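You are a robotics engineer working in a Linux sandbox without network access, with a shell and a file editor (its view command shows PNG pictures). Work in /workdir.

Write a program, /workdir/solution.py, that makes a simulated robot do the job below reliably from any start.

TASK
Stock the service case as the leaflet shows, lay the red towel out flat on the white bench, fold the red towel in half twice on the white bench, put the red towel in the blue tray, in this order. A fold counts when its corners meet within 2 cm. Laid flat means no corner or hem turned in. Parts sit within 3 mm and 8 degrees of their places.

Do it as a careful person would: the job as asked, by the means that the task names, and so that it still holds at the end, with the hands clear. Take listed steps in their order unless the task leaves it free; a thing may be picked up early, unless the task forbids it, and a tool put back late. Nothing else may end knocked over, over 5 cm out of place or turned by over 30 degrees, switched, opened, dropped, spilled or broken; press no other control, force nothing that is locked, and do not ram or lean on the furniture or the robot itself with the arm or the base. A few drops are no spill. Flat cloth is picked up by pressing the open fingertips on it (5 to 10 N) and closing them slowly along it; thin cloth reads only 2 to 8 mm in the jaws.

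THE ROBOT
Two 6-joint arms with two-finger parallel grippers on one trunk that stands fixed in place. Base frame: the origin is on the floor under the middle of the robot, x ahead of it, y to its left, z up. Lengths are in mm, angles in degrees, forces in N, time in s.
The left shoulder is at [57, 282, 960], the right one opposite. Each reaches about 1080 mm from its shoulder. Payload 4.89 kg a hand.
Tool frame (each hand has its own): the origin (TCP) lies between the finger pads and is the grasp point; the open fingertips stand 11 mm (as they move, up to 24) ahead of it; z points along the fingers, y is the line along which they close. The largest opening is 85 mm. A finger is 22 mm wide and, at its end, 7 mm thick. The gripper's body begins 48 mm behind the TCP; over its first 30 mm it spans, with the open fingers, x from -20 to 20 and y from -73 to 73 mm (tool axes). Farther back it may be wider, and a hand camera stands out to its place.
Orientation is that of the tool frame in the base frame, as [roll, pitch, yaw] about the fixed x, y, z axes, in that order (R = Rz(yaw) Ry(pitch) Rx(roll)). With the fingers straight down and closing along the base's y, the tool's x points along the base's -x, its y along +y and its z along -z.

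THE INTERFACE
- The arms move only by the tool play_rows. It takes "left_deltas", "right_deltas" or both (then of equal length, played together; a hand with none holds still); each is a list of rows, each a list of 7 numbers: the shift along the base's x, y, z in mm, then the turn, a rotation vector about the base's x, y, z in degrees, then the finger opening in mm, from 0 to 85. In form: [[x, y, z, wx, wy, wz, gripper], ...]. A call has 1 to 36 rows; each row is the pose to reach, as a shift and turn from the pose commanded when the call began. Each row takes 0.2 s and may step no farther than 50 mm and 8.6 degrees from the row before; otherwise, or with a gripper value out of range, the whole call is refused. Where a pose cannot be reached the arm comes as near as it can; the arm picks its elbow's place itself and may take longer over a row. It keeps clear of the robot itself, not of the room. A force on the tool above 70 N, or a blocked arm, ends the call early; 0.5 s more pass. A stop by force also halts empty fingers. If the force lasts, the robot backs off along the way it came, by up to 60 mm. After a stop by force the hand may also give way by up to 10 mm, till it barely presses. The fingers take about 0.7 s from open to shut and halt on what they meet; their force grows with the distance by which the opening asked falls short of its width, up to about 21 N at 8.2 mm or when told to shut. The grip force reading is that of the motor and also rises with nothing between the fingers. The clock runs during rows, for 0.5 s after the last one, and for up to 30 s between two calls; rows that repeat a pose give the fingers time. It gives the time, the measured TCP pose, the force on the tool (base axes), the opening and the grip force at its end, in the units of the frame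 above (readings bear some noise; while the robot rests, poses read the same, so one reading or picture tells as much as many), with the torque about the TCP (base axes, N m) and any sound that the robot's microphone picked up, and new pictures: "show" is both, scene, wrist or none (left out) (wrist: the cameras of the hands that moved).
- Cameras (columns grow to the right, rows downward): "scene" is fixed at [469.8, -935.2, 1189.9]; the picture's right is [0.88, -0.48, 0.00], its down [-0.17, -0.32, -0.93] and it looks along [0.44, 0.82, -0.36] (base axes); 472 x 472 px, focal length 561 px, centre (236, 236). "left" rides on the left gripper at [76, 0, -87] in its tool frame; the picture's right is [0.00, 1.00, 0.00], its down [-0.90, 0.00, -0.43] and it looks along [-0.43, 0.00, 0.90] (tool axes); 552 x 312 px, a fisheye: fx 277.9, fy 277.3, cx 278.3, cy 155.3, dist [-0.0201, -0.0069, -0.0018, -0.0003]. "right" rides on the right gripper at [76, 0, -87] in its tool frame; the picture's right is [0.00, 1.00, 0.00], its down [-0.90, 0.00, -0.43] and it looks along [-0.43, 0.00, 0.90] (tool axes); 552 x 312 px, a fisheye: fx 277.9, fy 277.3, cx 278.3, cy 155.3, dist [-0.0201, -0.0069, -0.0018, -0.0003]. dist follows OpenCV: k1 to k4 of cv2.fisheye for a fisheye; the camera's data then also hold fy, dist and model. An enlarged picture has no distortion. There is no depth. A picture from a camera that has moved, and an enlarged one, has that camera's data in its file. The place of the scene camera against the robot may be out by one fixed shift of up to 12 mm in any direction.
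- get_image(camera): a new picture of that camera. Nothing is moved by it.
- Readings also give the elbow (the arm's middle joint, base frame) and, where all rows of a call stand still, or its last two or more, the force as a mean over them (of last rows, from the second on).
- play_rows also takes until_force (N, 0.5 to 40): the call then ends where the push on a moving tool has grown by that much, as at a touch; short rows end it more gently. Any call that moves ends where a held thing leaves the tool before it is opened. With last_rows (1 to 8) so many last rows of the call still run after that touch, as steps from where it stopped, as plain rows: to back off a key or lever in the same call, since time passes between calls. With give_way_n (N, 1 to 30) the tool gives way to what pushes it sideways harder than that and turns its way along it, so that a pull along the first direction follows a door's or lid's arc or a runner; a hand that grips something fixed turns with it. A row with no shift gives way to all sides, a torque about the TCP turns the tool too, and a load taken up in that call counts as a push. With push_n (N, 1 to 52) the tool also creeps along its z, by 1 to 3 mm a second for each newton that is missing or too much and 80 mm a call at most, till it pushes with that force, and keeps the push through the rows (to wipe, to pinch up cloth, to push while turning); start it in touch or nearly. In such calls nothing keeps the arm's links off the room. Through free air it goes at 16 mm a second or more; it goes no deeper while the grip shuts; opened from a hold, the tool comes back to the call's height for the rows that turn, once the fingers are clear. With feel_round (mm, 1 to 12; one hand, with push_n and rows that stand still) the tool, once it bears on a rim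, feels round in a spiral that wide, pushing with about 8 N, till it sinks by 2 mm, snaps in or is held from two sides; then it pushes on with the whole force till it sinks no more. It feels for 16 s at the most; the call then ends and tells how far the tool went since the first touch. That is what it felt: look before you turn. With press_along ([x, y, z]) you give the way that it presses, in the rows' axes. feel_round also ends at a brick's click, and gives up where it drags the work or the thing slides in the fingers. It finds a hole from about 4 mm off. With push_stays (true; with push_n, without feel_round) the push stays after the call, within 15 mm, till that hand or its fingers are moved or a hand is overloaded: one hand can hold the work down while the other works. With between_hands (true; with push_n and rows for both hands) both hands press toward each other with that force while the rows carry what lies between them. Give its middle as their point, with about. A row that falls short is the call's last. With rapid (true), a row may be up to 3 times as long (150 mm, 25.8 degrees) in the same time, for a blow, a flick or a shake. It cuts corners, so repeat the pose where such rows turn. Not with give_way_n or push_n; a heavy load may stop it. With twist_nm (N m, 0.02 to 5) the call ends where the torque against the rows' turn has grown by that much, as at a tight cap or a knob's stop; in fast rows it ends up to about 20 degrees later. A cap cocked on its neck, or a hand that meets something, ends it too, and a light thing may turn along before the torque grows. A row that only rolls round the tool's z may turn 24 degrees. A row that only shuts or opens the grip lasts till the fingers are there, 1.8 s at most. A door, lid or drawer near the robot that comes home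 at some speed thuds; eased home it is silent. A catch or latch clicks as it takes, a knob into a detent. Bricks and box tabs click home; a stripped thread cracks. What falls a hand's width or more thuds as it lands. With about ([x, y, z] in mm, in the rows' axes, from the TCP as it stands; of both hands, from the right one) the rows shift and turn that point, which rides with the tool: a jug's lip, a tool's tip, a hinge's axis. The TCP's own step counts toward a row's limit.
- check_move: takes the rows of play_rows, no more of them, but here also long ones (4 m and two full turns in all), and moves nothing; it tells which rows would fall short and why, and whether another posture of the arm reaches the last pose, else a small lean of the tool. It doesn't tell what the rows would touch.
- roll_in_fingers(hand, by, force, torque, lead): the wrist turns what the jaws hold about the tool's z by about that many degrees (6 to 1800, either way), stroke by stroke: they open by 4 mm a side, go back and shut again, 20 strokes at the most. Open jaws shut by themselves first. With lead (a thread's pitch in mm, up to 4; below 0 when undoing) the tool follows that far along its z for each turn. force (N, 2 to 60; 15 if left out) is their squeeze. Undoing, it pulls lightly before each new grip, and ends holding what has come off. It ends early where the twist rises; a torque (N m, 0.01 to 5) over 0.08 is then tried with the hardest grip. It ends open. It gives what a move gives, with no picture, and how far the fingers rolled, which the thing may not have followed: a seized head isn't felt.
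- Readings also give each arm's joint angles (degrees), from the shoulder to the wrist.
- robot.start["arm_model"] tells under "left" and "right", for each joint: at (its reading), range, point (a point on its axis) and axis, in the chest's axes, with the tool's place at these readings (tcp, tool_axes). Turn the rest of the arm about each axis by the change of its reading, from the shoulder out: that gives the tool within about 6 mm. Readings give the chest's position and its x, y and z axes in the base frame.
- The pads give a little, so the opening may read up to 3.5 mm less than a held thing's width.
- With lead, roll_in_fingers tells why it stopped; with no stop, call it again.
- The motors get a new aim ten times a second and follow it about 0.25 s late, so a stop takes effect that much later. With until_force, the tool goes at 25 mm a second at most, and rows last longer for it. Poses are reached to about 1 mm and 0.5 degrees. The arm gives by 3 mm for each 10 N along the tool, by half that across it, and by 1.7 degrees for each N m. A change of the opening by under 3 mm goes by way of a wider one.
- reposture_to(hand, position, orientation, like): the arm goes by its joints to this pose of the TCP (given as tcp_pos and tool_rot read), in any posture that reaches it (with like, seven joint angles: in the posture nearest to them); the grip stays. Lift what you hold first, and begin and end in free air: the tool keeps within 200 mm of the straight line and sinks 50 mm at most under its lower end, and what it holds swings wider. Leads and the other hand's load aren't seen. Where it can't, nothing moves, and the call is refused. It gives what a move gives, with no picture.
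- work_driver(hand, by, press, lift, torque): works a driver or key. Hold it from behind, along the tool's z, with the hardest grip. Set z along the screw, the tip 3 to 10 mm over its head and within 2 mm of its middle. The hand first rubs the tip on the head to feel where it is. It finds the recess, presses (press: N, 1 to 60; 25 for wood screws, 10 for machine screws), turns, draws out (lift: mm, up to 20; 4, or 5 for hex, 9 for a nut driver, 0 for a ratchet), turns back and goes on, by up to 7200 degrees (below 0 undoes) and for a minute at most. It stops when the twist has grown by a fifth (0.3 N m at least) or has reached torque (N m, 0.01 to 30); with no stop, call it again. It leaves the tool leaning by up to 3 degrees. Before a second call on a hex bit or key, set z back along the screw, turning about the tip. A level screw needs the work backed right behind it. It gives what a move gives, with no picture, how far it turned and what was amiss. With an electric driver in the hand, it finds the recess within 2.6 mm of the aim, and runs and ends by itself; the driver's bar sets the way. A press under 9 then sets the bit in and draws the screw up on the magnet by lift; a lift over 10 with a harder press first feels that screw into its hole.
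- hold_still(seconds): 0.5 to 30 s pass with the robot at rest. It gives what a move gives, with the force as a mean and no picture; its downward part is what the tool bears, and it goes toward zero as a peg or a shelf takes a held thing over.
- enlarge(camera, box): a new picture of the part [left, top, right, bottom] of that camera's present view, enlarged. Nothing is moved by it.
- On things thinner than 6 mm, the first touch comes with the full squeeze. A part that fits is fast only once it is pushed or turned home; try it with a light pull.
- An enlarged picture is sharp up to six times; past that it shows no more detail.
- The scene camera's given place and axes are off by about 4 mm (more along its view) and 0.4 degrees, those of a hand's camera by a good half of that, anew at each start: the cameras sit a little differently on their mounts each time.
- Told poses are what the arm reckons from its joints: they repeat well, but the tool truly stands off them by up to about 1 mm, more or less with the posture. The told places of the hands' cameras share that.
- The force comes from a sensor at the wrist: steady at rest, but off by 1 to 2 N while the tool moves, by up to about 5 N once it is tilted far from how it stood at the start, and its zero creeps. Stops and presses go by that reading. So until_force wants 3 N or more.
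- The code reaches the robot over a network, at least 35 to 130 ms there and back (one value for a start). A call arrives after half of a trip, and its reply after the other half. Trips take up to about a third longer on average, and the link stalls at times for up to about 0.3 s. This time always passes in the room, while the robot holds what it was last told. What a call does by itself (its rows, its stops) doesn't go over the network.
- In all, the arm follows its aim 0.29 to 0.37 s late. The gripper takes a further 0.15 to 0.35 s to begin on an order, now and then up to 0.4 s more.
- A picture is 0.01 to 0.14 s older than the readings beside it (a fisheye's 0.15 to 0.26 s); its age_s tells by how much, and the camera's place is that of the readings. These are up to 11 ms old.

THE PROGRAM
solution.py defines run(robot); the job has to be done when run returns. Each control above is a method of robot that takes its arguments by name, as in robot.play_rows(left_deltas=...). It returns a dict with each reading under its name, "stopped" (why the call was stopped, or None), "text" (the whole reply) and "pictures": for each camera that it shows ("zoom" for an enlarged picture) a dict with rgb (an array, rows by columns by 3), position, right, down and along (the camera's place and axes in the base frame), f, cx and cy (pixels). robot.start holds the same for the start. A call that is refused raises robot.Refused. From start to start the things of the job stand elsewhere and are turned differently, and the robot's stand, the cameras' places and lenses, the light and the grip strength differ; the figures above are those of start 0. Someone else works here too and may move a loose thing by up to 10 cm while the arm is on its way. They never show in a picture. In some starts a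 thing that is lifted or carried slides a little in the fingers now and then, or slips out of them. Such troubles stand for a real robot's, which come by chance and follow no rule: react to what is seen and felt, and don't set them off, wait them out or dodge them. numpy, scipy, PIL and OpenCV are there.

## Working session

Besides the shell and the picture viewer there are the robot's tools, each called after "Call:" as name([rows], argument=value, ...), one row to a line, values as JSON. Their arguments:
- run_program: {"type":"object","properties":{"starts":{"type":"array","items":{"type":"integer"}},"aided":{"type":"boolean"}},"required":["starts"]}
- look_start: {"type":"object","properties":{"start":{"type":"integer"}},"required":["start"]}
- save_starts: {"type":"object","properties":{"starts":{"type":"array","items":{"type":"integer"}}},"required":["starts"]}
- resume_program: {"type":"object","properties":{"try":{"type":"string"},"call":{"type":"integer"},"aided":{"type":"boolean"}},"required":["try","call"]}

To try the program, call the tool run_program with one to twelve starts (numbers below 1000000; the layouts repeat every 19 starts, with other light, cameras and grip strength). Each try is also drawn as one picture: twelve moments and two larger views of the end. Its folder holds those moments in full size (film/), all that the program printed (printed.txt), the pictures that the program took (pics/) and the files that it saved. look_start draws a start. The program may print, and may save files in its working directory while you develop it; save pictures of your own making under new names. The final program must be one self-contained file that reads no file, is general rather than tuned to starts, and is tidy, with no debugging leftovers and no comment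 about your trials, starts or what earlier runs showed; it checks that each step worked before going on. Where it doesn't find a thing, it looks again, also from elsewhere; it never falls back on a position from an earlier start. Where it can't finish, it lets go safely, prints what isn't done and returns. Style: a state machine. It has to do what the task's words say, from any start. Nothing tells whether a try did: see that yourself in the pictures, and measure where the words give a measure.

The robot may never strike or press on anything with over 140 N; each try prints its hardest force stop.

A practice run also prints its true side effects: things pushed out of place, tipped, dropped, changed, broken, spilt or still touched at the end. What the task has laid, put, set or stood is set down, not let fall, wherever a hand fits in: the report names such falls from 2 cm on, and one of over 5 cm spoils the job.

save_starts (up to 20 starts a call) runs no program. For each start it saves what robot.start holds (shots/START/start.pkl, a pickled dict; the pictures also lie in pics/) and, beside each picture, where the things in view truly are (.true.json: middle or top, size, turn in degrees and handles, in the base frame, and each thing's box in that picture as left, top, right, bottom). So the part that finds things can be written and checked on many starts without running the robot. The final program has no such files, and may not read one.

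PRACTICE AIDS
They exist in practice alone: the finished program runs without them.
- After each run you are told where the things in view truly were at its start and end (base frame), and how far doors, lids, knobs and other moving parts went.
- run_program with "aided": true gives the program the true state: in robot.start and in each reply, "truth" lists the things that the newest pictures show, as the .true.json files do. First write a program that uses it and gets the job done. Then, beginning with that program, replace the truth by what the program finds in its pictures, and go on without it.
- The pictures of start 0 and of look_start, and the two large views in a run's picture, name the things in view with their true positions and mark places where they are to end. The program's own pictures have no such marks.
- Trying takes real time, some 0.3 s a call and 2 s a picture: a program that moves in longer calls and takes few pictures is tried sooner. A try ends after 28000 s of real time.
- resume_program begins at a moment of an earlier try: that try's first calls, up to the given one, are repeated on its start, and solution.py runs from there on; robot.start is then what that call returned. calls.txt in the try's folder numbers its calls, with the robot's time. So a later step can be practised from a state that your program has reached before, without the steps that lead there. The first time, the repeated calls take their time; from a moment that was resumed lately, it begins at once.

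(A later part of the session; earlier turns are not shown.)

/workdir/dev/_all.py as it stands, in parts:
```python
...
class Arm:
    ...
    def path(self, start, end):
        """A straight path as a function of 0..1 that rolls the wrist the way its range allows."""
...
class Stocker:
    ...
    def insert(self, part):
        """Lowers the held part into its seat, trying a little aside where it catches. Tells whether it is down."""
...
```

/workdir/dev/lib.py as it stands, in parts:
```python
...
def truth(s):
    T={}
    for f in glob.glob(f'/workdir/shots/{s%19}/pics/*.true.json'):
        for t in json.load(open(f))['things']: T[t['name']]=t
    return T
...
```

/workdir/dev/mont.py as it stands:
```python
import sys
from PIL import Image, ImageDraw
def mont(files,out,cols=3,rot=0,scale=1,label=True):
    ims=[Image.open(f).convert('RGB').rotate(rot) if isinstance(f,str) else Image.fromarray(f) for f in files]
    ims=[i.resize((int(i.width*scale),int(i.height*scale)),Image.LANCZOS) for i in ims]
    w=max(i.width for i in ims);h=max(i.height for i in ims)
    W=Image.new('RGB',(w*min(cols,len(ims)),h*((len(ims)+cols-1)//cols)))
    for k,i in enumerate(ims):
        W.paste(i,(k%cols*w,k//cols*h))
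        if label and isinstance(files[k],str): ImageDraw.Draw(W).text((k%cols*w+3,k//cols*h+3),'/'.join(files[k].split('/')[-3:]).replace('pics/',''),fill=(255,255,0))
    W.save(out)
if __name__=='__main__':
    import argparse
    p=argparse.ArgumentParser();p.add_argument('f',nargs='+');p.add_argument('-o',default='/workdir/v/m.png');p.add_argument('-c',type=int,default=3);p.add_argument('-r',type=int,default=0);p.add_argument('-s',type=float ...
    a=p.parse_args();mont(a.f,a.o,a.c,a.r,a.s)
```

```bash
cd /workdir && cat src/82_spreading.py src/84_folding.py
```

```text
# ---------------------------------------------------------------- spreading the towel

PINCH_GAP, PINCH_INSET = 48.0, 32.0    # the opening for a pinch, and how far in from the corner its middle is
PINCH_FROM_HEM = 36.0
STRETCH_HEIGHT = 340.0


class Spreader(TowelHands):
    """Moves that lay the towel out flat. They take it by pinching up two corners."""

    def pinch_pose(self, hand, tip):
        """The tool pose for pinching a tip, the outer finger a little lower; None if there is none."""
        pose = self.pressing_pose(hand, tip.point + PINCH_INSET * heading(tip.inward), tip.inward + 90 * SIDE[hand],
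                                  PINCH_GAP, tilt=turn(*(-1.5 * heading(tip.inward + 90))))
        return pose if pose is not None and self.scene.room(pose, PINCH_GAP) > 3 else None

    def choose_tips(self, outline):
        """For each hand one of two tips that are likely to be corners."""
        def merit(pair):
            apart = length(pair[0].point - pair[1].point)
            across_open_towel = apart > 390 and outline.area > 0.7 * TOWEL_SIDES.prod()
            return pair[0].quality + pair[1].quality + min(apart / longest, 1) * 5 - across_open_towel

        tips = [tip for tip in outline.tips() if any(self.pinch_pose(hand, tip) is not None for hand in HANDS)]
        pairs = list(itertools.combinations(sorted(tips, key=lambda tip: -tip.point[1]), 2))
        if not pairs:
            raise Trouble("the towel shows no corners to take")
        longest = max(length(a.point - b.point) for a, b in pairs) if outline.area < 0.6 * TOWEL_SIDES.prod() else 270
        log("tips", [(np.int_(t.point), int(t.inward), round(float(t.quality), 2)) for t in tips], [np.int_(t.point) for t in max(pairs, key=merit)])
        return dict(zip(HANDS, max(pairs, key=merit)))

    def awkward_hand(self, tips):
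        """The hand that cannot take its tip where that lies; None if both can."""
        poses = {hand: self.pinch_pose(hand, tip) for hand, tip in tips.items()}
        for hand, pose in poses.items():
            if pose is None:
                return hand
        return None if self.rig.arms_apart(poses) else max(HANDS, key=lambda hand: tips[hand].point[0])

    def draw_near(self, hand, tip):
        """Slides a tip to where this hand can take it, with whichever hand reaches it."""
        spot = tip.point + 26 * heading(tip.inward)
        goal = np.array([self.edge + 110, SIDE[hand] * max(SIDE[hand] * spot[1] + 40, -130)])
        angle = np.clip(wrapped(-70 * SIDE[hand] - tip.inward), -45, 45)
        helper = hand if self.pinch_pose(hand, tip) is not None else other_hand(hand)
        self.slide({helper: spot}, wrapped(tip.inward + 90, 180), spot, goal, angle, gap=10)
        self.scene.towel = self.scene.towel + (goal - spot) / 2

    def pinch(self, tips):
        """Presses on the tips and closes the outer fingers toward the inner ones."""
        rig = self.rig
        self.come_down({hand: self.pinch_pose(hand, tip) for hand, tip in tips.items()}, PINCH_GAP)
        gaps = [PINCH_GAP] * 3 + [*np.linspace(PINCH_GAP, 0, 12), 0, 0]
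        self.holds.update(dict.fromkeys(tips))
        rig.play({hand: [(shift(*(heading(tip.inward) * (PINCH_GAP - gap) / 2)) @ rig.pose(hand), gap) for gap in gaps]
                  for hand, tip in tips.items()}, push_n=6)
        rig.go({hand: shift(z=8) @ rig.pose(hand) for hand in tips}, speed=40)
        snap("pinched")
        self.check_held()

    def hold_apart(self, span, splay):
        """Sets how far apart the hands hold the towel and how far they are turned toward its trailing part."""
        self.holds = {hand: tool_pose((0, side * span / 2, 0), -side * splay) for hand, side in SIDE.items()}

    def span(self):
        return length(np.subtract(*(placed(self.rig.pose(hand), fingertip(0) * UP) for hand in HANDS)))

    def stretch(self):
        """Lifts the towel and moves the hands apart until it begins to pull. Returns their span."""
        def pull_at(span):
            self.hold_apart(span, 30)
            self.carry([(self.edge + 110, self.scene.lane, STRETCH_HEIGHT, 0, 0)], speed=120, rest=2)
            return (rig.force("right") - rig.force("left"))[1] / 2

        rig, span = self.rig, max(self.span() - 25, 165)
        rig.go({hand: rig.raised(hand, rig.pose(hand), self.level + 170) for hand in HANDS}, speed=120)
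        slack_pull = pull_at(span)
        while span < length(TOWEL_SIDES) - 100:
            span += 10
            pull = pull_at(span) - slack_pull
            log("pull", span, pull)
            if pull > 1.0:
                break
        snap("stretched")
        return span - 5

    def lay_doubled(self, span):
        """Lays the towel down as it hangs from its diagonal, its free corners pointing away."""
        self.hold_apart(span, 0)
        self.carry([(self.edge + 260, self.scene.lane, 230, 0, 0)], speed=100, rest=2)
        self.carry([(self.edge + x, self.scene.lane, z, 0, 0) for x, z in ((60, 15), (50, 4))], speed=80)

    def lay_open(self, span):
        """Draws the hanging towel up over the bench's edge, which smooths it, and lays the held hem down."""
        depth = TOWEL_SIDES[int(span + 2 * PINCH_FROM_HEM < TOWEL_SIDES.mean())]
        end, lane = self.edge + 15 + depth - PINCH_FROM_HEM, self.scene.lane
        for splay in (45, 30, 15):
            self.hold_apart(span, splay)
            if all(self.scene.room(poses[0], PINCH_GAP) > 12 for poses in self.tool_poses([(end, lane, 0, 0, 0)]).values()):
                break
        self.carry([(self.edge - 40, lane, STRETCH_HEIGHT, 0, 0)], speed=100, rest=2)
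        self.carry([(self.edge - 30, lane, depth - 130, 0, 0)], speed=100, rest=2)
        self.carry([(self.edge + 150, lane, 0.34 * depth, 0, 0), (end - 20, lane, 22, 0, 0), (end, lane, 12, 0, 0)], speed=80)

    def free_corner(self, hand):
        """The corner of the doubled towel that lies farthest from the fold."""
        held = self.rig.pose(other_hand(hand))
        tips = [tip for tip in self.look().tips() if 190 < length(tip.point - held[:2, 3]) < 350]
        log("free", [(np.int_(t.point), round(float(t.quality), 2)) for t in tips])
        for tip in sorted(tips, key=lambda tip: -tip.point[0] - 40 * tip.quality):
            pose = self.pinch_pose(hand, tip)
            if pose is not None and self.rig.arms_apart({hand: pose, other_hand(hand): held}):
                return tip
        raise Trouble("the doubled towel shows no free corner")

    def spread(self, tips):
        """Takes two tips and lays the towel open; if they lie across it, one hand first changes to a third corner."""
        self.pinch(tips)
        span = self.stretch()
        self.scene.towel = np.array([self.edge + 170, self.scene.lane])
        if span > TOWEL_SIDES.max() - 55:
            hand = max(HANDS, key=lambda hand: self.rig.gap(hand) - 2 * tips[hand].quality + 9 * (hand == "left"))
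            self.lay_doubled(span)
            self.let_go([hand])
            self.pinch({hand: self.free_corner(hand)})
            span = self.stretch()
        self.lay_open(span)
        self.let_go(HANDS)


# ---------------------------------------------------------------- folding the towel

OVERHANG = 18.0     # how far a hem is slid past the bench's edge to be taken
EDGE_GAP = 2.0      # between the bench's edge and the fingertips that take it
SCOOP_PITCH = 30.0


class Folder(TowelHands):
    """Moves that fold the towel and put it away. They take it by a hem that hangs over the bench's edge."""

    def bring_to_edge(self, outline, side, spots):
        """Slides the towel until one side hangs over the bench's edge. Returns the new outline."""
        left, right = outline.corners[side], outline.corners[(side + 1) % 4]
        angle = wrapped(90 - bearing(left - right))
        depth = np.percentile((outline.middle - outline.hem(side)) @ heading(-angle), 50)
        self.slide(spots, -angle, outline.middle, np.array([self.edge - OVERHANG + depth, outline.middle[1]]), angle)
        return self.look()

    def overhanging_hem(self, outline):
        """The ends of the hem that hangs over the edge, for each hand."""
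        near = outline.points[np.abs(outline.points[:, 0] - self.edge) < 8]
        ends = {}
        for hand, side in SIDE.items():
            y = side * (side * near[:, 1]).max()
            ends[hand] = np.array([outline.points[np.abs(outline.points[:, 1] - y) < 35, 0].min(), y])
        return ends

    def scoop(self, places, splay):
        """Takes the overhanging hem at these y, one finger coming up from below."""
        middle = np.mean(list(places.values()))
        self.holds = {hand: shift(y=y - middle) @ turn(z=-SIDE[hand] * splay) @ turn(y=90) @ turn(z=SIDE[hand] * 90)
                      for hand, y in places.items()}

        def lower_finger_at(hand, back, height, gap):
            tips = shift(self.edge - EDGE_GAP - back, middle, self.level + height) @ turn(y=SCOOP_PITCH) @ self.holds[hand]
            return tips @ shift(0, np.sign(tips[2, 1]) * gap / 2, -fingertip(gap))

        rig, gap = self.rig, 60
        for hand in set(HANDS) - set(places):
            rig.park(hand)
        rig.go({hand: [lower_finger_at(hand, 35, z, gap) for z in (60, -38)] for hand in places}, grip=gap)
        rig.go({hand: [lower_finger_at(hand, 0, z, gap) for z in (-38, -1)] for hand in places}, speed=50)
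        rig.play({hand: [(lower_finger_at(hand, 0, -1, g), g) for g in [*np.linspace(50, 0, 6), 0, 0, 0, 0, 0]]
                  for hand in places})
        self.check_held()
        return middle

    def slip_out(self, gap=22.0):
        """Lifts the upper finger and draws the lower one out from under the hem."""
        rig = self.rig
        tips = {hand: rig.pose(hand) @ shift(z=fingertip(0)) for hand in self.holds}
        rig.play({hand: [(pose @ shift(0, np.sign(pose[2, 1]) * g / 2, -fingertip(g)), g)
                         for g in (gap / 2, gap, gap, gap, gap)] for hand, pose in tips.items()})
        rig.go({hand: rig.pose(hand) @ shift(z=-45) for hand in tips}, speed=100)
        self.holds = {}

    def bottom_corner(self, hand, expected):
        """Where a corner of the part that already lies on the bench is."""
        middle = np.append(expected, self.level + 2)
        plan = Plan(middle, 60.0, middle[2], 1.0)
        patches = plan.patches(plan.cover([self.rig.look_at(hand, middle, 70)], "red"), 300)
        if not patches:
            raise Trouble("the lower corner of the fold is not to be seen")
        points = max(patches, key=len)
        return points[(points @ (-1, SIDE[hand])).argmax()]

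    def fold(self, outline, depth):
        """Lifts the towel by its overhanging hem, lays half of it down and brings the hem back over that half."""
        ends = self.overhanging_hem(outline)
        width = ends["left"][1] - ends["right"][1]
        y = self.scoop({hand: end[1] - SIDE[hand] * 17 for hand, end in ends.items()}, 15)
        start = self.edge + 45
        self.carry([(self.edge + 12, y, 50, 35, 0), (self.edge + 100, y, 0.55 * depth, 70, 0),
                    (self.edge + 160, y, depth + 12, 85, 0), (start - 45, y, depth, 85, 0)], rest=4)
        self.carry([(start + 25, y, depth - 36, 85, 0), (start + depth / 2 + 35, y, depth / 2 - 30, 85, 0),
                    (start + depth / 4 + 8, y, depth / 4, 60, 0)], speed=70, rest=1)
        targets = {}
        for hand, side in SIDE.items():
            in_jaws = np.clip(self.edge - EDGE_GAP - ends[hand][0], OVERHANG - EDGE_GAP - 3, 30)
            targets[hand] = self.bottom_corner(hand, (start - 15, y + side * width / 2)) + (in_jaws - 2, 0)
        middle, yaw = (targets["left"] + targets["right"]) / 2, bearing(targets["left"] - targets["right"]) - 90
        log("fold", ends, targets)
        self.carry([(*middle, 13, 48, yaw)], speed=60, rest=1)
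        self.slip_out()

    def near_hem_to_edge(self, outline):
        right, _, _, left = outline.corners
        across = unit(left - right)
        ahead = heading(bearing(across) - 90)
        return self.bring_to_edge(outline, 3, {"left": left + 48 * ahead - 58 * across, "right": right + 48 * ahead + 58 * across})

    def lay_afresh(self, outline):
        """Lifts the towel by its near hem, so that the far corners fall open, and lays it down toward the robot."""
        depth = TOWEL_SIDES[int(outline.sides[3] < TOWEL_SIDES.mean())]
        ends = self.overhanging_hem(self.near_hem_to_edge(outline))
        y = self.scoop({hand: end[1] - SIDE[hand] * 17 for hand, end in ends.items()}, 15)
        far, lane = self.edge + 12 + depth, self.scene.lane
        self.carry([(self.edge + 12, y, 50, 35, 0), (self.edge + 100, y, 0.55 * depth, 70, 0),
                    (self.edge + 160, y, depth + 12, 70, 0), (far + 25, lane, depth - 5, 40, 0)], rest=5)
        snap("hang")
        self.carry([(far - 40, lane, depth - 45, 45, 0), (far - depth / 2 - 10, lane, depth / 2 - 20, 55, 0),
                    (self.edge + 50, lane, 25, 48, 0), (self.edge + 28, lane, 9, 48, 0)], speed=70, rest=1)
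        snap("laid")
        self.slip_out()
        self.scene.towel = np.array([far - depth / 2, lane])

    def fold_first(self, outline):
        self.fold(self.near_hem_to_edge(outline), outline.sides[[0, 2]].mean())

    def fold_second(self, outline):
        """Turns the strip end-on to the edge, the nearer arm taking the far end, and folds it."""
        depth = outline.sides[[1, 3]].mean()
        spots = {hand: outline.middle + side * (depth / 2 - 42) * heading(outline.yaw + 90) for hand, side in SIDE.items()}
        self.open_side = 1 if outline.middle[1] > 0 else -1
        self.fold(self.bring_to_edge(outline, 1 - self.open_side, spots), depth)

    def put_in_tray(self, outline):
        """Takes the folded towel by its longer open side and lays it in the tray, which stands near."""
        side = 3 if outline.sides[3] > outline.sides[0] else 1 + self.open_side
        depth = outline.sides[[side - 1, (side + 1) % 4]].mean()
        hand = "left" if outline.middle[1] > 0 else "right"
        ends = self.overhanging_hem(self.bring_to_edge(outline, side, {hand: outline.middle}))
        y = self.scoop({hand: end[1] - SIDE[hand] * 20 for hand, end in ends.items()}, 15)
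        tray = self.scene.tray
        yaw = wrapped(bearing(tray[:3, 1]), 180)

        def over_tray(ahead, height, pitch):
            return (*(tray[:2, 3] + ahead * heading(yaw)), height, pitch, yaw)

        self.carry([(self.edge + 12, y, 50, 35, 0), (self.edge + 70, y, depth + 45, 75, 0),
                    over_tray(depth / 2 - 5, depth + 45, 75)], rest=3); snap("over")
        self.carry([over_tray(depth / 2 - 5, depth - 5, 75), over_tray(5, 0.65 * depth, 60),
                    over_tray(30 - depth / 2, 0.3 * depth, 50), over_tray(20 - depth / 2, 15, 50)], speed=50); snap("down")
        self.slip_out(18)
```

```bash
cd /workdir && cat src/86_tray.py src/90_job.py src/55_scene.py
```

```text
# ---------------------------------------------------------------- the tray

class TrayMover:
    """Slides the tray out of the towel's way, within reach of both hands, and back to its place."""

    def __init__(self, rig, scene):
        self.rig, self.scene = rig, scene
        self.home = None    # where the tray stood before it was first moved

    def sight(self):
        """Sees where the tray is now. Returns the picture."""
        rig, scene, middle = self.rig, self.scene, self.scene.tray[:3, 3]
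        hand = "left" if middle[1] > 0 else "right"
        rig.park(other_hand(hand))
        goal = rig.raised(hand, tool_pose(middle - (120, 0, 0), 0, 12), BENCH_HEIGHT + 290)
        rig.travel({hand: goal}, BENCH_HEIGHT + 170, WIDE_OPEN)
        view = rig.look_at(hand, middle, 230)
        match, pose = find_container(TRAY, ("blue",), scene.bench, [view])
        log("tray", match, pose is not None and (pose[:2, 3], int(bearing(pose[:3, 0]))))
        if match < 0.42:
            raise Trouble("the tray is not where it was")
        scene.tray = pose
        return view

    def choose_grasp(self, way):
        """A hand, and its pose on one of the short walls, that can follow the tray along this way."""
        wall = TRAY.pieces[0].half[0] - 2
        for lean, along, hand, end, facing in itertools.product(range(0, 41, 4), (0, 50), HANDS, (1, -1), (1, -1)):
            tips = (end * wall, -facing * along, 9 + PAD_HALF_WIDTH * np.sin(np.radians(lean)))
            grasp = tool_pose(tips, 90 * facing, lean) @ shift(z=-fingertip(4))
            if all(self.rig.arm[hand].slack(pose @ grasp) > 3 for pose in way):
                log("tray grasp", lean, along, hand, end, facing)
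                return hand, grasp
        raise Trouble("the tray is out of reach")

    def slide_to(self, goal):
        """Slides the tray from where it was just seen, passing nearer the robot than what stands beside it."""
        rig, tray = self.rig, self.scene.tray
        goal = goal @ turn(z=180 * (goal[:3, 0] @ tray[:3, 0] < 0))
        nearer, farther = sorted((tray, goal), key=lambda pose: pose[0, 3])
        way = [tray, shift(x=max(nearer[0, 3] - farther[0, 3], -140)) @ farther, goal]
        hand, grasp = self.choose_grasp(way)
        rig.park(other_hand(hand))
        rig.travel({hand: shift(z=32) @ tray @ grasp}, CLEAR_HEIGHT, 20.0)
        if rig.move({hand: tray @ grasp}, speed=25, until_force=8):
            raise Trouble("the fingers met the tray's rim")
        rig.set_grip([hand], 0)
        if not 0.8 < rig.gap(hand) < 9:
            raise Trouble("the tray's wall is not in the fingers")
        self.home = tray if self.home is None else self.home
        self.scene.tray = goal
        rig.go({hand: [shift(z=0.7) @ pose @ grasp for pose in way[1:]]}, speed=80, rest=1)
        rig.set_grip([hand], 14)
        rig.go({hand: shift(z=50) @ rig.pose(hand)}, speed=100)
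        self.sight()
        if length((self.scene.tray - goal)[:2, 3]) > 15:
            raise Trouble("the tray did not follow the hand")

    def holds_towel(self):
        """Looks whether the folded towel lies within the tray's walls."""
        view, tray = self.sight(), self.scene.tray
        plan = Plan(tray[:3, 3], 190.0, tray[2, 3] + 10)
        patches = plan.patches(plan.cover([view], "red"), 0.19 * TOWEL_SIDES.prod())
        if not patches:
            return False
        inside = placed(inverse(tray), np.pad(patches[0], ((0, 0), (0, 1))))[:, :2]
        log("in tray", inside.min(0), inside.max(0), cv2.contourArea(np.float32(inside)))
        return (np.abs(inside) < np.add(TRAY.pieces[0].half, 4)).all()


# ---------------------------------------------------------------- the state machine

class Job:
    """Each state is a method that does one step, checks it and returns the next state."""

    def __init__(self, robot):
        self.troubles = (Trouble, robot.Refused)
        self.rig = Rig(robot)
        self.scene = Scene(self.rig)
        self.stocker, self.tray = Stocker(self.rig, self.scene), TrayMover(self.rig, self.scene)
        self.spreader = self.folder = None
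        self.part = None       # the part that is being stocked
        self.outline = None    # of the towel, as last seen
        self.steps_done = 0
        # For each state: how often it may be entered, and the state that follows when it meets trouble.
        self.rules = {
            self.survey: (14, self.survey),
            self.take_part: (26, self.put_part_back),
            self.seat_part: (20, self.put_part_back),
            self.put_part_back: (12, self.survey),
            self.make_room: (4, self.make_room),
            self.spread_towel: (16, self.drop_towel),
            self.smooth_towel: (10, self.drop_towel),
            self.fold_once: (5, self.drop_towel),
            self.fold_again: (5, self.drop_towel),
            self.fetch_tray: (6, self.fetch_tray),
            self.fill_tray: (3, self.drop_towel),
            self.return_tray: (4, self.return_tray),
            self.drop_towel: (10, self.spread_towel),
        }

    def run(self, state):
        visits = Counter()
        while state and visits[state] < self.rules[state][0]:
            visits[state] += 1
            note_state(self, state)
            try:
                state = state()
            except self.troubles as trouble:
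                print(f"{state.__name__}: {trouble}"); log("TROUBLE", trouble); snap("trouble")
                state = self.rules[state][1]
        for hand in HANDS:
            self.rig.park(hand)
        print("NOT DONE" if state else "done")

    def survey(self):
        scene = self.scene
        views = scene.sweep()
        if scene.bench is None:
            scene.measure_bench(views)
        missing = scene.identify(views)
        if missing:
            raise Trouble("not found: " + ", ".join(missing))
        self.stocker.visit_case()
        return self.take_part

    def take_part(self):
        self.part = next((part for part in self.scene.parts if not part.seated), None)
        if self.part is None:
            return self.make_room
        self.stocker.choose_grasp(self.part)
        return self.seat_part if self.stocker.pick(self.part) else self.survey

    def seat_part(self):
        stocker, part = self.stocker, self.part
        stocker.carry(part)
        if not stocker.insert(part):
            raise Trouble(f"the {part.name} does not go into its seat")
        stocker.release(part)
        part.seated = stocker.is_seated(part)
        return self.take_part if part.seated else self.survey

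    def put_part_back(self):
        if self.stocker.holds(self.part):
            self.stocker.put_back(self.part)
        return self.survey

    def make_room(self):
        scene = self.scene
        self.spreader, self.folder = Spreader(self.rig, scene), Folder(self.rig, scene)
        scene.lane = max(placed(scene.case, CASE.points)[:, 1].max() + 205, 30)
        self.tray.sight()
        rim = placed(scene.tray, TRAY.points)
        if ((rim[:, 0] < scene.edge + 395) & (np.abs(rim[:, 1] - scene.lane) < 215)).any():
            y = max(scene.tray[1, 3], min(scene.case[1, 3] + 495, scene.bench[1, 3] + BENCH_HALF[1] - 130))
            self.tray.slide_to(shift(scene.edge + 500, y, scene.bench[2, 3]) @ turn(z=90))
        return self.spread_towel

    def spread_towel(self):
        spreader = self.spreader
        self.outline = spreader.look()
        snap("look")
        if self.outline.offers_near_hem():
            return self.smooth_towel
        tips = spreader.choose_tips(self.outline)
        awkward = spreader.awkward_hand(tips)
        if awkward:
            spreader.draw_near(awkward, tips[awkward])
        else:
            spreader.spread(tips)
        return self.spread_towel

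    def smooth_towel(self):
        self.folder.lay_afresh(self.outline)
        self.outline = self.folder.look()
        snap("flat")
        flaw = self.outline.flaw(TOWEL_SIDES, 13)
        if flaw:
            raise Trouble(f"the towel is not flat: {flaw}")
        return self.fold_once

    def fold_once(self):
        self.folder.fold_first(self.outline)
        self.check_fold(self.outline.sides[3], self.outline.sides[0])
        return self.fold_again

    def fold_again(self):
        self.folder.fold_second(self.outline)
        self.check_fold(self.outline.sides[0], self.outline.sides[3])
        return self.fetch_tray

    def check_fold(self, kept, halved):
        self.outline = self.folder.look()
        snap("folded")
        flaw = self.outline.flaw((kept, halved / 2), 20)
        if flaw:
            raise Trouble(f"the fold is not true: {flaw}")

    def fetch_tray(self):
        scene = self.scene
        self.tray.sight()
        self.tray.slide_to(shift(self.outline.points[:, 0].max() + 115, scene.lane, scene.bench[2, 3]) @ turn(z=90))
        return self.fill_tray

    def fill_tray(self):
        self.folder.put_in_tray(self.folder.look())
        snap("in tray")
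        if not self.tray.holds_towel():
            raise Trouble("the towel does not lie within the tray")
        return self.return_tray

    def return_tray(self):
        self.tray.sight()
        self.tray.slide_to(self.tray.home)
        snap("end")

    def drop_towel(self):
        for hands in (self.spreader, self.folder):
            hands.set_down()
        return self.spread_towel


def run(robot):
    job = Job(robot)
    job.run(job.survey)
# ---------------------------------------------------------------- what stands where

HALF_VIEWS = ((68, 0, 298, 215), (258, 0, 488, 215))
CLEAR_HEIGHT = BENCH_HEIGHT + 130    # an empty hand passes over everything on the bench


class Scene:
    """Where the things on the bench are, as last seen."""

    def __init__(self, rig):
        self.rig = rig
        self.parts = leaflet()
        self.stand = Part("spring stand", SPRING_STAND, mark=("orange", 6))
        self.bench = self.case = self.tray = None
        self.edge = None     # x of the bench's front edge
        self.towel = None    # x and y of the towel's middle
        self.lane = None     # y of the middle of the place where the towel is worked on
        self.viewpoints = itertools.cycle([(0, 0, 0), (-55, 60, -15), (-30, -60, -25)])

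    def sweep(self):
        """Pictures of the whole bench from both hands, each time from other places."""
        views, stations, offset = [], [(680, 0), (820, 5), (880, 25)], shift(*next(self.viewpoints))
        for tracks, order in (((130, -450), stations), ((450, -130), stations[::-1])):
            for x, lean in order:
                goals = {hand: offset @ tool_pose((x, y, BENCH_HEIGHT + 290), 0, lean) for hand, y in zip(HANDS, tracks)}
                self.rig.travel(goals, BENCH_HEIGHT + 260, WIDE_OPEN)
                views += [self.rig.look(hand, box) for hand in HANDS for box in HALF_VIEWS]
        return views

    def measure_bench(self, views):
        """Finds the bench, then sights straight down its front edge to learn how the cameras sit."""
        rig, bench = self.rig, find_bench(views)
        edge_views, pad_views = {hand: [] for hand in HANDS}, {hand: [] for hand in HANDS}
        below = {hand: placed(bench, (4 - BENCH_HALF[0], side * 280 - bench[1, 3], 0)) for hand, side in SIDE.items()}
        for yaw in (90, 0, -90):
            goals = {}
            for hand, side in SIDE.items():
                camera = tool_pose((0, 0, 0), side * yaw, -10) @ rig.mount[hand]
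                goals[hand] = tool_pose(below[hand] + 400 * UP - camera[:3, 3], side * yaw, -10)
            rig.go(goals, rest=2)
            for hand in HANDS:
                edge_views[hand].append(rig.look_at(hand, below[hand], 90))
                pad_views[hand].append(rig.look_at(hand, placed(rig.pose(hand), hand_boxes(WIDE_OPEN)[[0, 4]]), 10))
        errors = []
        for hand in HANDS:
            rig.mount_error[hand], error = calibrate(bench, edge_views[hand], pad_views[hand])
            errors.append(error)
            log("mount", hand, rig.mount_error[hand][:3, 3], rotation_vector(rig.mount_error[hand]) * 10, bench[0, 3] + error - 345)
        for view in views:
            view.pose = view.told @ rig.mount_error[view.hand]
        self.bench = shift(x=np.mean(errors)) @ bench
        self.edge = self.bench[0, 3] - BENCH_HALF[0]
        for arm in rig.arm.values():
            arm.bench_edge = self.edge

    def identify(self, views):
        """Finds everything that is not yet in the case. Returns the names of what it misses."""
        missing = []
        for name, shape, colours in (("case", CASE, ("black", "brass")), ("tray", TRAY, ("blue",))):
            match, pose = find_container(shape, colours, self.bench, views)
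            log(name, match, pose is not None and (pose[:2, 3], bearing(pose[:3, 0])))
            if match < 0.42:
                missing.append(name)
            elif shape is CASE:
                self.set_case(pose)
            else:
                self.tray = pose
        plan = Plan(self.bench[:3, 3], BENCH_HALF, BENCH_HEIGHT + 8, 3.0)
        patches = plan.patches(plan.cover(views, "red"), 6000)
        if patches:
            self.towel = max(patches, key=len).mean(0)
        else:
            missing.append("towel")
        loose = [part for part in self.parts if not part.seated]
        # The white idler stands out least, so it is sought where nothing else is.
        for part in (self.stand, *loose):
            part.pose = None
        for part in sorted((self.stand, *loose), key=lambda part: part.mark[0] == "hole"):
            self.find_part(part, views)
        return missing + [part.name for part in loose if part.pose is None]

    def find_part(self, part, views):
        """Looks for a part all over these views. Tells whether it was found."""
        part.pose, best = None, 0.45 if part.mark[0] == "hole" else 0.18
        others = self.things()
        for spot in spots(part, self.bench, views):
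            if self.is_free(spot):
                near = best_views(views, spot + part.shape.points[::10])
                score, pose = fit_part(part, upright_guesses(part, spot), near, 16)
                if score > best and self.is_free(pose[:3, 3]):
                    best, part.pose = score, pose
        log("found", part.name, best, part.pose is not None and part.pose[:2, 3])
        return part.pose is not None

    def set_case(self, pose):
        for part in self.parts:
            if part.seated:
                part.pose = pose @ inverse(self.case) @ part.pose
        self.case = pose

    def things(self, without=None):
        """The shapes and poses of the small things whose places are known."""
        return [(part.shape, part.pose) for part in (*self.parts, self.stand)
                if part.pose is not None and part is not without]

    def containers(self):
        return [(shape, pose) for shape, pose in ((CASE, self.case), (TRAY, self.tray)) if pose is not None]

    def leaflet_foot(self):
        """The least x at which the leaflet, which leans behind the case, can stand."""
        return max(placed(self.case, CASE.points)[:, 0].max() + 8, self.bench[0, 3] + 105)

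    def is_free(self, spot):
        """Whether no known thing stands on this spot of the bench."""
        if self.case is not None and spot[0] > self.leaflet_foot():
            return False
        return not any((np.abs(placed(inverse(pose), spot))[:2] < shape.points.max(0)[:2] + 3).all()
                       for shape, pose in self.things() + self.containers())

    def obstacles(self, near, without=None):
        """Points on whatever stands round a place."""
        foot = self.leaflet_foot()
        ramp = [(foot + z / 2, self.case[1, 3] + y, BENCH_HEIGHT + z) for y in range(-340, 341, 17) for z in range(0, 280, 14)]
        points = np.vstack([ramp] + [placed(pose, shape.points) for shape, pose in self.things(without) + self.containers()])
        return points[length(points[:, :2] - near[:2]) < 95 + points[:, 2] - BENCH_HEIGHT]

    def room(self, pose, gap):
        """How far a hand at this tool pose stays from everything but the bench and the towel."""
        points = np.vstack([self.obstacles(near) for near in placed(pose, [(0, 0, 0), (65, 0, -100)])])
        return hand_distance(hand_boxes(gap), placed(inverse(pose), points)).min(initial=99.0)
```

```bash
cd /workdir && cat src/60_stocking.py; cat dev/lib.py dev/show.py dev/zs.py dev/t11.py
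```

```text
# ---------------------------------------------------------------- stocking the case

PICK_PLAY, RELEASE_PLAY = 16.0, 6.0    # how much wider than the part the fingers open
CARRY_HEIGHT = 102.0                   # of a carried part's foot over the bench
ENTRY_HEIGHT = 40.0                    # of its foot over the bench, just above the pegs
# Where a part is tried round its seat: away from the camera, which is the less certain way, and across.
PECKS = sorted(((0.6 + 1.1 * (i + j / 2), 0.95 * j) for i in range(-4, 5) for j in range(-2, 3)),
               key=lambda peck: np.hypot(peck[0] - 0.7, 1.3 * peck[1]))[:21]


def width_across(shape, hold):
    """The width, between the fingers, of a shape that has this pose in the tool frame."""
    return np.ptp(placed(hold, shape.points)[:, 1])


class Stocker:
    """Moves that take a part from the bench to its seat."""

    def __init__(self, rig, scene):
        self.rig, self.scene = rig, scene
        self.hand = "right"
        self.hold = None        # the pose of the part in the tool frame
        self.hold_match = 0.0   # how well that pose fitted the picture when the part was taken
        self.taken_from = None  # the pose in which the part stood
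        self.seat = None        # the pose in the case that the part is taken to

    def merit(self, hand, pose, gap, obstacles):
        """How good a tool pose is for reach and room; below 0 where it will not do."""
        arm = self.rig.arm[hand]
        slack = min(arm.slack(pose), arm.slack(shift(z=CARRY_HEIGHT) @ pose))
        if slack < 4:
            return -np.inf
        room = hand_distance(hand_boxes(gap), placed(inverse(pose), obstacles)).min(initial=8.0)
        roll = abs(wrapped(bearing(-pose[:3, 0]) - arm.azimuth(pose)))
        return room + min(slack, 15) / 10 - roll / 120 - 50 * (room < 1)

    def seats(self, part):
        """The poses in which the part is right in its seat."""
        return [self.scene.case @ shift(*part.seat) @ turn(z=yaw) for yaw in np.arange(0, 360, part.period or 15)]

    def choose_grasp(self, part):
        """Chooses a hand and a hold that suit both the part's place and its seat."""
        round_part = self.scene.obstacles(part.pose[:3, 3], part)
        round_seat = self.scene.obstacles(placed(self.scene.case, part.seat), part)
        best = -np.inf
        for lean, height, hand in itertools.product(range(0, 41, 8), part.grip_heights, HANDS[::-1]):
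            cost = lean / 20 + (height - part.grip_heights[0]) / 15
            if 19 - cost < best + 1:
                continue
            rise = height + PAD_HALF_WIDTH * np.sin(np.radians(lean)) + 8 * np.cos(np.radians(lean))
            for yaw in range(0, int(part.period) or 1, 90 if part.boxy else 15):
                pads = tool_pose((0, 0, rise), yaw, lean)
                width = width_across(part.shape, inverse(pads))
                grasp = pads @ shift(z=8 - fingertip(width))
                stands = [part.pose @ turn(z=turned) for turned in np.arange(0, 360, part.period or 15)]
                picks = [self.merit(hand, pose @ grasp, width + PICK_PLAY, round_part) for pose in stands]
                seats = self.seats(part)
                places = [self.merit(hand, pose @ grasp, width + RELEASE_PLAY, round_seat) for pose in seats]
                if max(picks) + max(places) - cost > best:
                    best = max(picks) + max(places) - cost
                    choice = hand, inverse(grasp), stands[np.argmax(picks)], seats[np.argmax(places)]
                    note = lean, height, max(picks), max(places)
        if best < -60:
            raise Trouble(f"no way to take the {part.name} to its seat")
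        self.hand, self.hold, part.pose, seat = choice
        self.seat = inverse(self.scene.case) @ seat
        log("grasp", part.name, self.hand, *note)

    def sight(self, part):
        """Looks at a standing part from close by. Tells whether it is still where it was."""
        view = self.rig.look_at(self.hand, placed(part.pose, part.shape.points[::7]), 16)
        others = [(shape, pose) for shape, pose in self.scene.things(part) if length((pose - part.pose)[:3, 3]) < 130]
        score, pose = fit_part(part, [shift(z=(self.scene.case - part.pose)[2, 3]) @ part.pose], [view], 6, others)
        log("sight", score, (pose - part.pose)[:2, 3], true_error(part, pose))
        if score > 0.3:
            part.pose = pose if part.period else shift(*(pose - part.pose)[:3, 3]) @ part.pose
        return score > 0.3

    def pick(self, part):
        """Takes a part off the bench. Tells whether it was there to be taken."""
        rig, hand, grasp = self.rig, self.hand, inverse(self.hold)
        width = width_across(part.shape, self.hold)
        rig.park(other_hand(hand))
        above = placed(part.pose, part.shape.points)[:, 2].max() + 36 - (part.pose @ grasp)[2, 3]
        rig.travel({hand: shift(z=above) @ part.pose @ grasp}, CLEAR_HEIGHT, width + PICK_PLAY)
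        if not self.sight(part):
            return False
        rig.go({hand: part.pose @ grasp}, speed=90, rest=1)
        rig.settle(hand, part.pose @ grasp)
        if not self.sight(part):
            return False
        rig.set_grip([hand], 0)
        self.hold[[0, 2], 3] = (inverse(rig.pose(hand)) @ part.pose)[[0, 2], 3]
        self.taken_from, part.pose, self.hold_match = part.pose, None, 0.0
        self.check_held(part)
        self.sight_hold(part)
        rig.go({hand: shift(z=CARRY_HEIGHT) @ rig.pose(hand)}, speed=140)
        self.check_held(part)
        return True

    def holds(self, part):
        rig, hand = self.rig, self.hand
        return rig.grip[hand] == 0 and -4.5 < rig.gap(hand) - width_across(part.shape, self.hold) < 3

    def check_held(self, part):
        if not self.holds(part):
            raise Trouble(f"the {part.name} is not in the fingers")

    def sight_hold(self, part, others=()):
        """Sees how the part sits in the fingers now."""
        tool, shape = self.rig.pose(self.hand), part.shape
        view = self.rig.look_at(self.hand, placed(tool @ self.hold, shape.points[::7]), 14)

        def slipped(pose, x):
            return tool @ shift(*x[:3]) @ turn(y=x[3]) @ inverse(tool) @ pose @ turn(z=x[4])

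        def fitted(pose, spread):
            x = align(lambda x: [(shape, slipped(pose, x), view, view.pose)], spread, (1.5, 1.0, 0.7, 0.5), others)
            return edge_match(shape, slipped(pose, x), np.zeros((1, 3)), [view], 0.5, others)[0], slipped(pose, x)

        twist = 3.0 if part.period and not part.boxy else 0.01
        match, pose = fitted(tool @ self.hold, (0.5, 0.5, 0.2, 0.5, twist))
        log("hold", match, true_error(part, pose), true_hold(part, tool))
        if match < 0.72 * self.hold_match:
            tilted = [slipped(pose, (0, 0, 0, tilt, 0)) for tilt in range(-12, 13, 3)]
            other = fitted(search(shape, tilted, [view], 12, 0.8, others, tool @ turn(x=90))[1], (2, 0.5, 2, 3, twist))
            log("SLID", other[0], true_error(part, other[1]))
            if other[0] > match + 0.15:
                match, pose = other
        self.hold_match = self.hold_match or match
        if match > 0.3:
            self.hold = inverse(tool) @ pose

    def sight_case(self, held=()):
        """Sees exactly where the case is from where the hand is now."""
        scene = self.scene
        view = self.rig.look(self.hand, (128, 0, 428, 260))
        others = [(part.shape, part.pose) for part in scene.parts if part.seated] + list(held)
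        match, pose = fit_container(CASE, [scene.case], [view], 6, others, rise=1.0)
        log("case", match, (pose - scene.case)[:3, 3], pose[2, 3])
        if match < 0.5:
            raise Trouble("the case is not where it was")
        scene.set_case(pose)

    def visit_case(self):
        """Brings a hand over the case and looks at it."""
        case = self.scene.case
        self.hand = "left" if case[1, 3] > 0 else "right"
        self.rig.park(other_hand(self.hand))
        goal = self.rig.raised(self.hand, tool_pose(case[:3, 3] - (45, 0, 0), 0, 10), CLEAR_HEIGHT)
        self.rig.travel({self.hand: goal}, CLEAR_HEIGHT, WIDE_OPEN)
        self.sight_case()

    def over_seat(self, height):
        """The tool pose that has the part's foot over its seat, this high over the bench."""
        return self.scene.case @ shift(z=height - self.seat[2, 3]) @ self.seat @ inverse(self.hold)

    def sight_all(self, part):
        self.check_held(part)
        self.sight_hold(part)
        self.sight_case([(part.shape, self.rig.pose(self.hand) @ self.hold)])

    def carry(self, part):
        goal = self.over_seat(CARRY_HEIGHT)
        self.rig.travel({self.hand: goal}, goal[2, 3])
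        self.sight_all(part)

    def foot_height(self):
        return (inverse(self.scene.case) @ self.rig.pose(self.hand) @ self.hold)[2, 3]

    def lower(self, part, floor):
        """Lowers the part until it touches, slowly where it passes the rim and where it lands."""
        rig, hand = self.rig, self.hand
        heights = [self.foot_height()]
        while heights[-1] > floor - 3:
            careful = -3 < heights[-1] - part.entry < 5 or heights[-1] < floor + 4
            heights.append(heights[-1] - (1.0 if careful else 3.5))
        rig.play({hand: [(shift(z=height - heights[0]) @ rig.pose(hand), 0.0) for height in heights]}, until_force=3.5)
        self.check_held(part)

    def ease_in(self, part):
        """Lowers the part, pressing lightly for as long as that gets it deeper. Tells whether it is down."""
        rig, floor = self.rig, part.seat[2]
        for _ in range(5):
            self.lower(part, floor)
            caught = self.foot_height()
            log("  down", caught - floor)
            if caught < floor + 2.5:
                break
            rig.play({self.hand: [(rig.pose(self.hand), 0.0)] * 5}, push_n=3)
            log("  push", self.foot_height() - floor)
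            if self.foot_height() > caught - 1.5:
                break
        return self.foot_height() < floor + 4

    def insert(self, part):
        """Lowers the held part into its seat, trying a little aside where it catches. Tells whether it is down."""
        rig, hand = self.rig, self.hand
        rig.go({hand: [shift(z=max(ENTRY_HEIGHT - self.foot_height(), 0)) @ rig.pose(hand),
                       self.over_seat(max(self.foot_height(), ENTRY_HEIGHT)), self.over_seat(part.entry + 7)]}, 90, rest=1)
        facing = turn(z=bearing(-rig.pose(hand)[:3, 0]))
        for count, aside in enumerate(PECKS):
            if count % 7 == 0:
                self.sight_all(part)
                log("aim", part.name, true_aim(part, rig.pose(hand) @ self.hold, self.scene.case, facing))
            goal = shift(*placed(facing, (*aside, 0))) @ self.over_seat(part.entry + 4)
            rig.go({hand: goal}, speed=40, rest=1)
            log("peck", np.array(aside), placed(inverse(facing), (rig.pose(hand) - self.over_seat(0))[:3, 3])[:2])
            if self.ease_in(part):
                log("  in", placed(inverse(facing), (rig.pose(hand) - self.over_seat(0))[:3, 3])[:2])
                return True
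            rig.go({hand: shift(z=part.entry + 5 - self.foot_height()) @ rig.pose(hand)}, speed=40)
        return False

    def release(self, part):
        """Opens the fingers, dips them so that no rim of the part hangs on a pad, and lifts them clear."""
        rig, hand, gap = self.rig, self.hand, width_across(part.shape, self.hold) + RELEASE_PLAY
        tool = rig.pose(hand)
        part.pose = tool @ self.hold
        obstacles = placed(inverse(tool), self.scene.obstacles(part.pose[:3, 3], part))
        dip = np.clip(hand_distance(hand_boxes(gap), obstacles).min(initial=0.0 + 6) - 2, 0, 4)
        rig.set_grip([hand], gap)
        rig.go({hand: shift(z=-dip) @ tool}, speed=10)
        rig.go({hand: shift(z=CARRY_HEIGHT - 10) @ tool}, speed=110, rest=1)

    def put_back(self, part):
        """Stands the held part where it was taken from."""
        goal = shift(z=12) @ self.taken_from @ inverse(self.hold)
        self.rig.travel({self.hand: goal}, goal[2, 3] + CARRY_HEIGHT - 12, speed=120)
        self.lower(part, self.foot_height() - 12)
        self.release(part)

    def is_seated(self, part):
        """Looks whether the part stands upright in its seat."""
        self.rig.set_grip([self.hand], WIDE_OPEN)
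        self.sight_case([(part.shape, part.pose)])
        seat = self.scene.case @ self.seat
        view = self.rig.look_at(self.hand, placed(seat, part.shape.points[::7]), 16)
        others = [(CASE, self.scene.case)] + [(p.shape, p.pose) for p in self.scene.parts if p.seated]
        score, pose = fit_part(part, [seat], [view], 4, others)
        error = inverse(seat) @ pose
        log("seated", part.name, score, error[:2, 3], bearing(error[:3, 0]), true_error(part, seat))
        part.pose = pose
        return score > 0.25 and length(error[:2, 3]) < 2.8 and (not part.period or abs(bearing(error[:3, 0])) < 6)


import glob,json,sys,os,pickle
sys.path.insert(0,'/workdir/dev')
exec(compile(''.join(open(f).read() for f in sorted(glob.glob('/workdir/src/*.py'))),'/workdir/dev/_all.py','exec'))
open('/workdir/dev/_all.py','w').write(''.join(open(f).read() for f in sorted(glob.glob('/workdir/src/*.py'))))
from PIL import Image
from mont import mont
np.set_printoptions(precision=2,suppress=True,linewidth=170)
TOOLCAM=shift(76,0,-87); TOOLCAM[:3,:3]=np.array([[0,1,0],[-.9026,0,-.4305],[-.4305,0,.9026]]).T
def loadview(f,gap=85,mount=np.eye(4),balance=(1,1,1)):
    c=json.load(open(f[:-3]+'json')); c['rgb']=np.array(Image.open(f).convert('RGB'))
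    v=View(c,None,None,gap,mount,balance); v.tool=v.told@inverse(TOOLCAM); v.file=f; return v
def draw(v,items,scale=1,gamma=.8,others=(),crop=None):
    im=cv2.resize((255*np.clip(v.rgb/255.,0,1)**gamma).astype(np.uint8),None,fx=scale,fy=scale,interpolation=cv2.INTER_CUBIC)
    for shape,pose in items:
        for u in v.project(placed(pose,v.outline(shape,pose,others)[0])):
            x,y=np.round((u+.5)*scale-.5).astype(int); im[y:y+1+(scale>1.4),x:x+1+(scale>1.4)]=(0,255,255)
    return np.ascontiguousarray(im[::-1,::-1])
def loadrun(d,sel=None):
    Z=sorted(glob.glob(d+'/pics/*zoom.png'),key=lambda f:int(f.split('/')[-1].split('_')[0])); out=[]
    Z=[f for f in Z if json.load(open(f[:-3]+'json'))['position'][1]>-850]; Z=Z[len(Z)-len(open(d+'/views.jsonl').readlines()):]
    for l,f in zip(open(d+'/views.jsonl'),Z):
        m=json.loads(l)
        if sel and not sel(m): continue
        v=loadview(f,m['gap'],np.array(m['err']),m['bal']); v.tool=np.array(m['tool']); v.m=m; v.tag=m['tag']; v.hand=m['hand']; v.n=m['n']; out.append(v)
    return out
def truth(s):
    T={}
    for f in glob.glob(f'/workdir/shots/{s%19}/pics/*.true.json'):
        for t in json.load(open(f))['things']: T[t['name']]=t
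    return T
def tpose(t): return shift(*(t.get('centre') or t['top'])[:2],740)@turn(z=t['yaw'])

def log(*a): print(*[round(float(x),2) if isinstance(x,(float,np.floating)) else x for x in a])
def true_error(*a): return ''
def true_hold(*a): return ''
def survey(d):
    """Scene and survey views of a logged run."""
    d=glob.glob('runs/'+d+'*')[0]; M=[json.loads(l) for l in open(d+'/views.jsonl')]
    V=loadrun(d,lambda m:m['n']<36); S=V[:24]; b=find_bench(S); sc=Scene(None); ex=[]
    for h in HANDS:
        C=[v for v in V[24:] if v.hand==h]; E,x=calibrate(b,C[0::2],C[1::2]); ex.append(x)
        for v in S:
            if v.hand==h: v.pose=v.told@E
    sc.bench=shift(x=np.mean(ex))@b; sc.edge=sc.bench[0,3]-345
    return sc,S
from lib import *
d=glob.glob('runs/'+sys.argv[1]+'*')[0]; ns=[int(a) for a in sys.argv[2].split(',')]; sc=float(sys.argv[3]) if len(sys.argv)>3 else .7; c=int(sys.argv[4]) if len(sys.argv)>4 else 4
ims=[]
for v in loadrun(d,lambda m:m['n'] in ns):
    im=draw(v,[],sc); n=int(552*sc)+1; im=np.ascontiguousarray(np.pad(im,((0,n-im.shape[0]),(0,n-im.shape[1]),(0,0)))); cv2.putText(im,'%d %s'%(v.n,v.m['by'][0]),(3,14),0,.5,(255,255,0),1); ims.append(im)
c=min(c,len(ims)); ims+=[0*ims[0]]*(-len(ims)%c)
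Image.fromarray(np.vstack([np.hstack(ims[i:i+c]) for i in range(0,len(ims),c)])).save('v/m.png')
"""montage of zoom pictures of a run by order: run first last scale cols"""
import sys,glob,json,numpy as np,cv2
from PIL import Image
d=glob.glob('runs/'+sys.argv[1]+'*')[0]
Z=sorted(glob.glob(d+'/pics/*zoom.png'),key=lambda f:int(f.split('/')[-1].split('_')[0]))
idx=eval('np.r_[%s]'%sys.argv[2]); sc=float(sys.argv[3]) if len(sys.argv)>3 else .55; c=int(sys.argv[4]) if len(sys.argv)>4 else 5
ims=[]; n=int(552*sc)
for i in idx:
    if not -len(Z)<=i<len(Z): continue
    im=np.array(Image.open(Z[i]).convert('RGB')); k=n/max(im.shape); im=cv2.resize(np.uint8(255*(im/255)**.8),None,fx=k,fy=k,interpolation=cv2.INTER_AREA)[:n,:n]
    im=np.ascontiguousarray(np.pad(im,((0,n-im.shape[0]),(0,n-im.shape[1]),(0,0)))); cv2.putText(im,str(i%len(Z)),(3,14),0,.5,(255,255,0),1); ims.append(im)
c=min(c,len(ims)); ims+=[0*ims[0]]*(-len(ims)%c)
Image.fromarray(np.vstack([np.hstack(ims[i:i+c]) for i in range(0,len(ims),c)])).save('v/m.png')
from lib import *
d=glob.glob('runs/'+sys.argv[1]+'*')[0]; ns=eval(sys.argv[2]); c=eval(sys.argv[3]); half=np.array(eval(sys.argv[4])); cell=float(sys.argv[5]); ims=[]
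for v in loadrun(d,lambda m:m['n'] in ns):
    P=Plan(c,half,742,cell); im,sh=P.lay(v,v.rgb); im=np.uint8(255*np.clip(im/255,0,1)**.7).copy(); cv2.putText(im,str(v.n),(5,15),0,.5,(0,0,255)); ims.append(im)
mont(ims,'v/m.png',int(sys.argv[6]) if len(sys.argv)>6 else len(ims))
```

```bash
cd /workdir && cat dev/layouts.py; cat dev/e7.py dev/e8.py; cd /workdir; python3 - <<'E'
import sys; sys.path.insert(0,'dev')
from lib import *
for s in range(19):
    T=truth(s)
    parts=[t for n,t in T.items() if n not in('red towel','blue tray','service case','white bench') and 'leaflet' not in n and 'centre' in t]
    tw=T['red towel']
    print(s,'bench',T['white bench'].get('top',T['white bench'].get('centre'))[1],'case',np.int_(T['service case']['centre'][:2]),'tray',np.int_(T['blue tray']['centre'][:2]),'towel',np.int_(tw.get('centre',tw.get('top'))[:2]),'parts y',int(min(p['centre'][1] for p in parts)),int(max(p['centre'][1] for p in parts)),'x',int(min(p['centre'][0] for p in parts)),int(max(p['centre'][0] for p in parts)), np.int_(tw['own_corners'])[:,:2].tolist() if 'own_corners' in tw else '')
E
```

```text
from lib import *
ims=[]
for s in range(19):
    T=truth(s); im=np.full((240,400,3),60,np.uint8)
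    def P(p): p=np.asarray(p); return np.int32(np.stack([200-p[...,1]*.27,235-(p[...,0]-520)*.27],-1))
    def rect(t,h,c): cv2.fillPoly(im,[P(placed(tpose(t),[(a*h[0],b*h[1],0) for a,b in((1,1),(1,-1),(-1,-1),(-1,1))]))],c)
    by=T['white bench']['top'][1] if 'white bench' in T else T['spring stand']['centre'][1]+425; rect(dict(top=(945,by),yaw=-90),(610,345),(230,230,230)) 
    if 'service case' in T: rect(T['service case'],(103,78),(180,140,0))
    if 'blue tray' in T: rect(T['blue tray'],(115,95),(0,60,200))
    cv2.circle(im,tuple(map(int,P((655,by-425)))),4,(255,120,0),-1)
    cv2.circle(im,tuple(map(int,P(T['red towel']['centre']))),30,(200,0,0),-1)
    cv2.rectangle(im,tuple(map(int,P((605,150)))),tuple(map(int,P((955,-150)))),(0,160,0))
    cv2.putText(im,str(s),(5,20),0,.7,(255,255,0),2); ims.append(im)
ims.append(0*ims[0])
Image.fromarray(np.vstack([np.hstack(ims[i:i+4]) for i in range(0,20,4)])).save('v/m.png')
def fold2(x,o):
    n=o[o[:,0]<615]; l,r=np.array([578,n[:,1].max()]),np.array([578,n[:,1].min()]); K,B=take(x,l,r,z=742); cy=B[1,3]; L=297; i=np.argsort(corners(x)[:,0])[2:]; x0=640
    go(x,K,[((600,cy,60),35,0),((700,cy,180),70,0),((760,cy,L+25),90,0),((x0-45,cy,L+15),90,0)],rest=3); x.snap('hang')
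    go(x,K,[((x0+25,cy,L-20),90,0),((x0+L/2+35,cy,L/2-15),90,0),((x0+L/4,cy,L/4+15),60,0)],speed=70); x.snap('half')
    for h in HANDS: x.r.get_image(camera=h)
    b=corners(x)[i].mean(0)
    go(x,K,[((b[0]+4,b[1]-(l[1]-cy),20),50,0)],speed=60)
    for h in HANDS: x.r.get_image(camera=h)
    letgo(x,HANDS); return view(x,(700,140),'folded')
def slide2(x,o,push=4):
    g=x.rig; x0=o[:,0].min(); N={'left':(x0,o[:,1].max()),'right':(x0,o[:,1].min())}
    P={h:tool_pose((N[h][0]+50,N[h][1]-SG[h]*22,752),-SG[h]*90,12)@turn(z=180)@shift(z=-fingertip(24)) for h in HANDS}
    g.move({h:[shift(z=90)@p,shift(z=20)@p] for h,p in P.items()},grip=24); g.move(P,speed=50)
    g.play({h:[(shift(x=(578-N[h][0])*u)@P[h],24) for u in [0]*6+list(np.linspace(0,1,12))+[1]] for h in HANDS},push_n=push); print([g.force(h) for h in HANDS])
    g.move({h:shift(z=60)@g.pose(h) for h in HANDS}); return view(x,(700,140),'slid')
def run(robot):
    x=X(robot); o=x.outline((730,140)); o=fold2(x,o); o=slide2(x,o)
    n=o[o[:,0]<615]; l,r=np.array([578,n[:,1].max()]),np.array([578,n[:,1].min()]); K,B=take(x,l,r,['left'],60,0,744); cy=B[1,3]
    go(x,K,[((600,cy,60),30,0),((700,cy,200),45,0)],rest=2); x.snap('lifted')
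class S: pass
def show(o): log('outline',o.corners.ravel(),o.sides,o.area,[round(o.tip(i).blunt,1) for i in o.corner_indices],[round(o.tip(i).quality,2) for i in o.corner_indices],[round(o.dent(i),1) for i in range(4)]); snap('true'); return o
_l=Towel.look
Towel.look=lambda s: show(_l(s))
def run(robot):
    rig=Rig(robot); s=S(); s.bench=shift(945,50,740); s.tray=shift(1107,302,740)@turn(z=-85); s.towel=np.array([700,160])
    t=Towel(rig,s); t.open_side=1; home=s.tray; t.move_tray(shift(885,150,740)@turn(z=90)); t.put_in_tray(t.look()); t.move_tray(home); rig.go({'left':tool_pose((900,300,1000),0,10)},grip=85,rest=2); rig.look_at('left',home[:3,3],150); rig.park('left'); snap('end')Traceback (most recent call last):
  File "<stdin>", line 7, in <module>
KeyError: 'centre'
```

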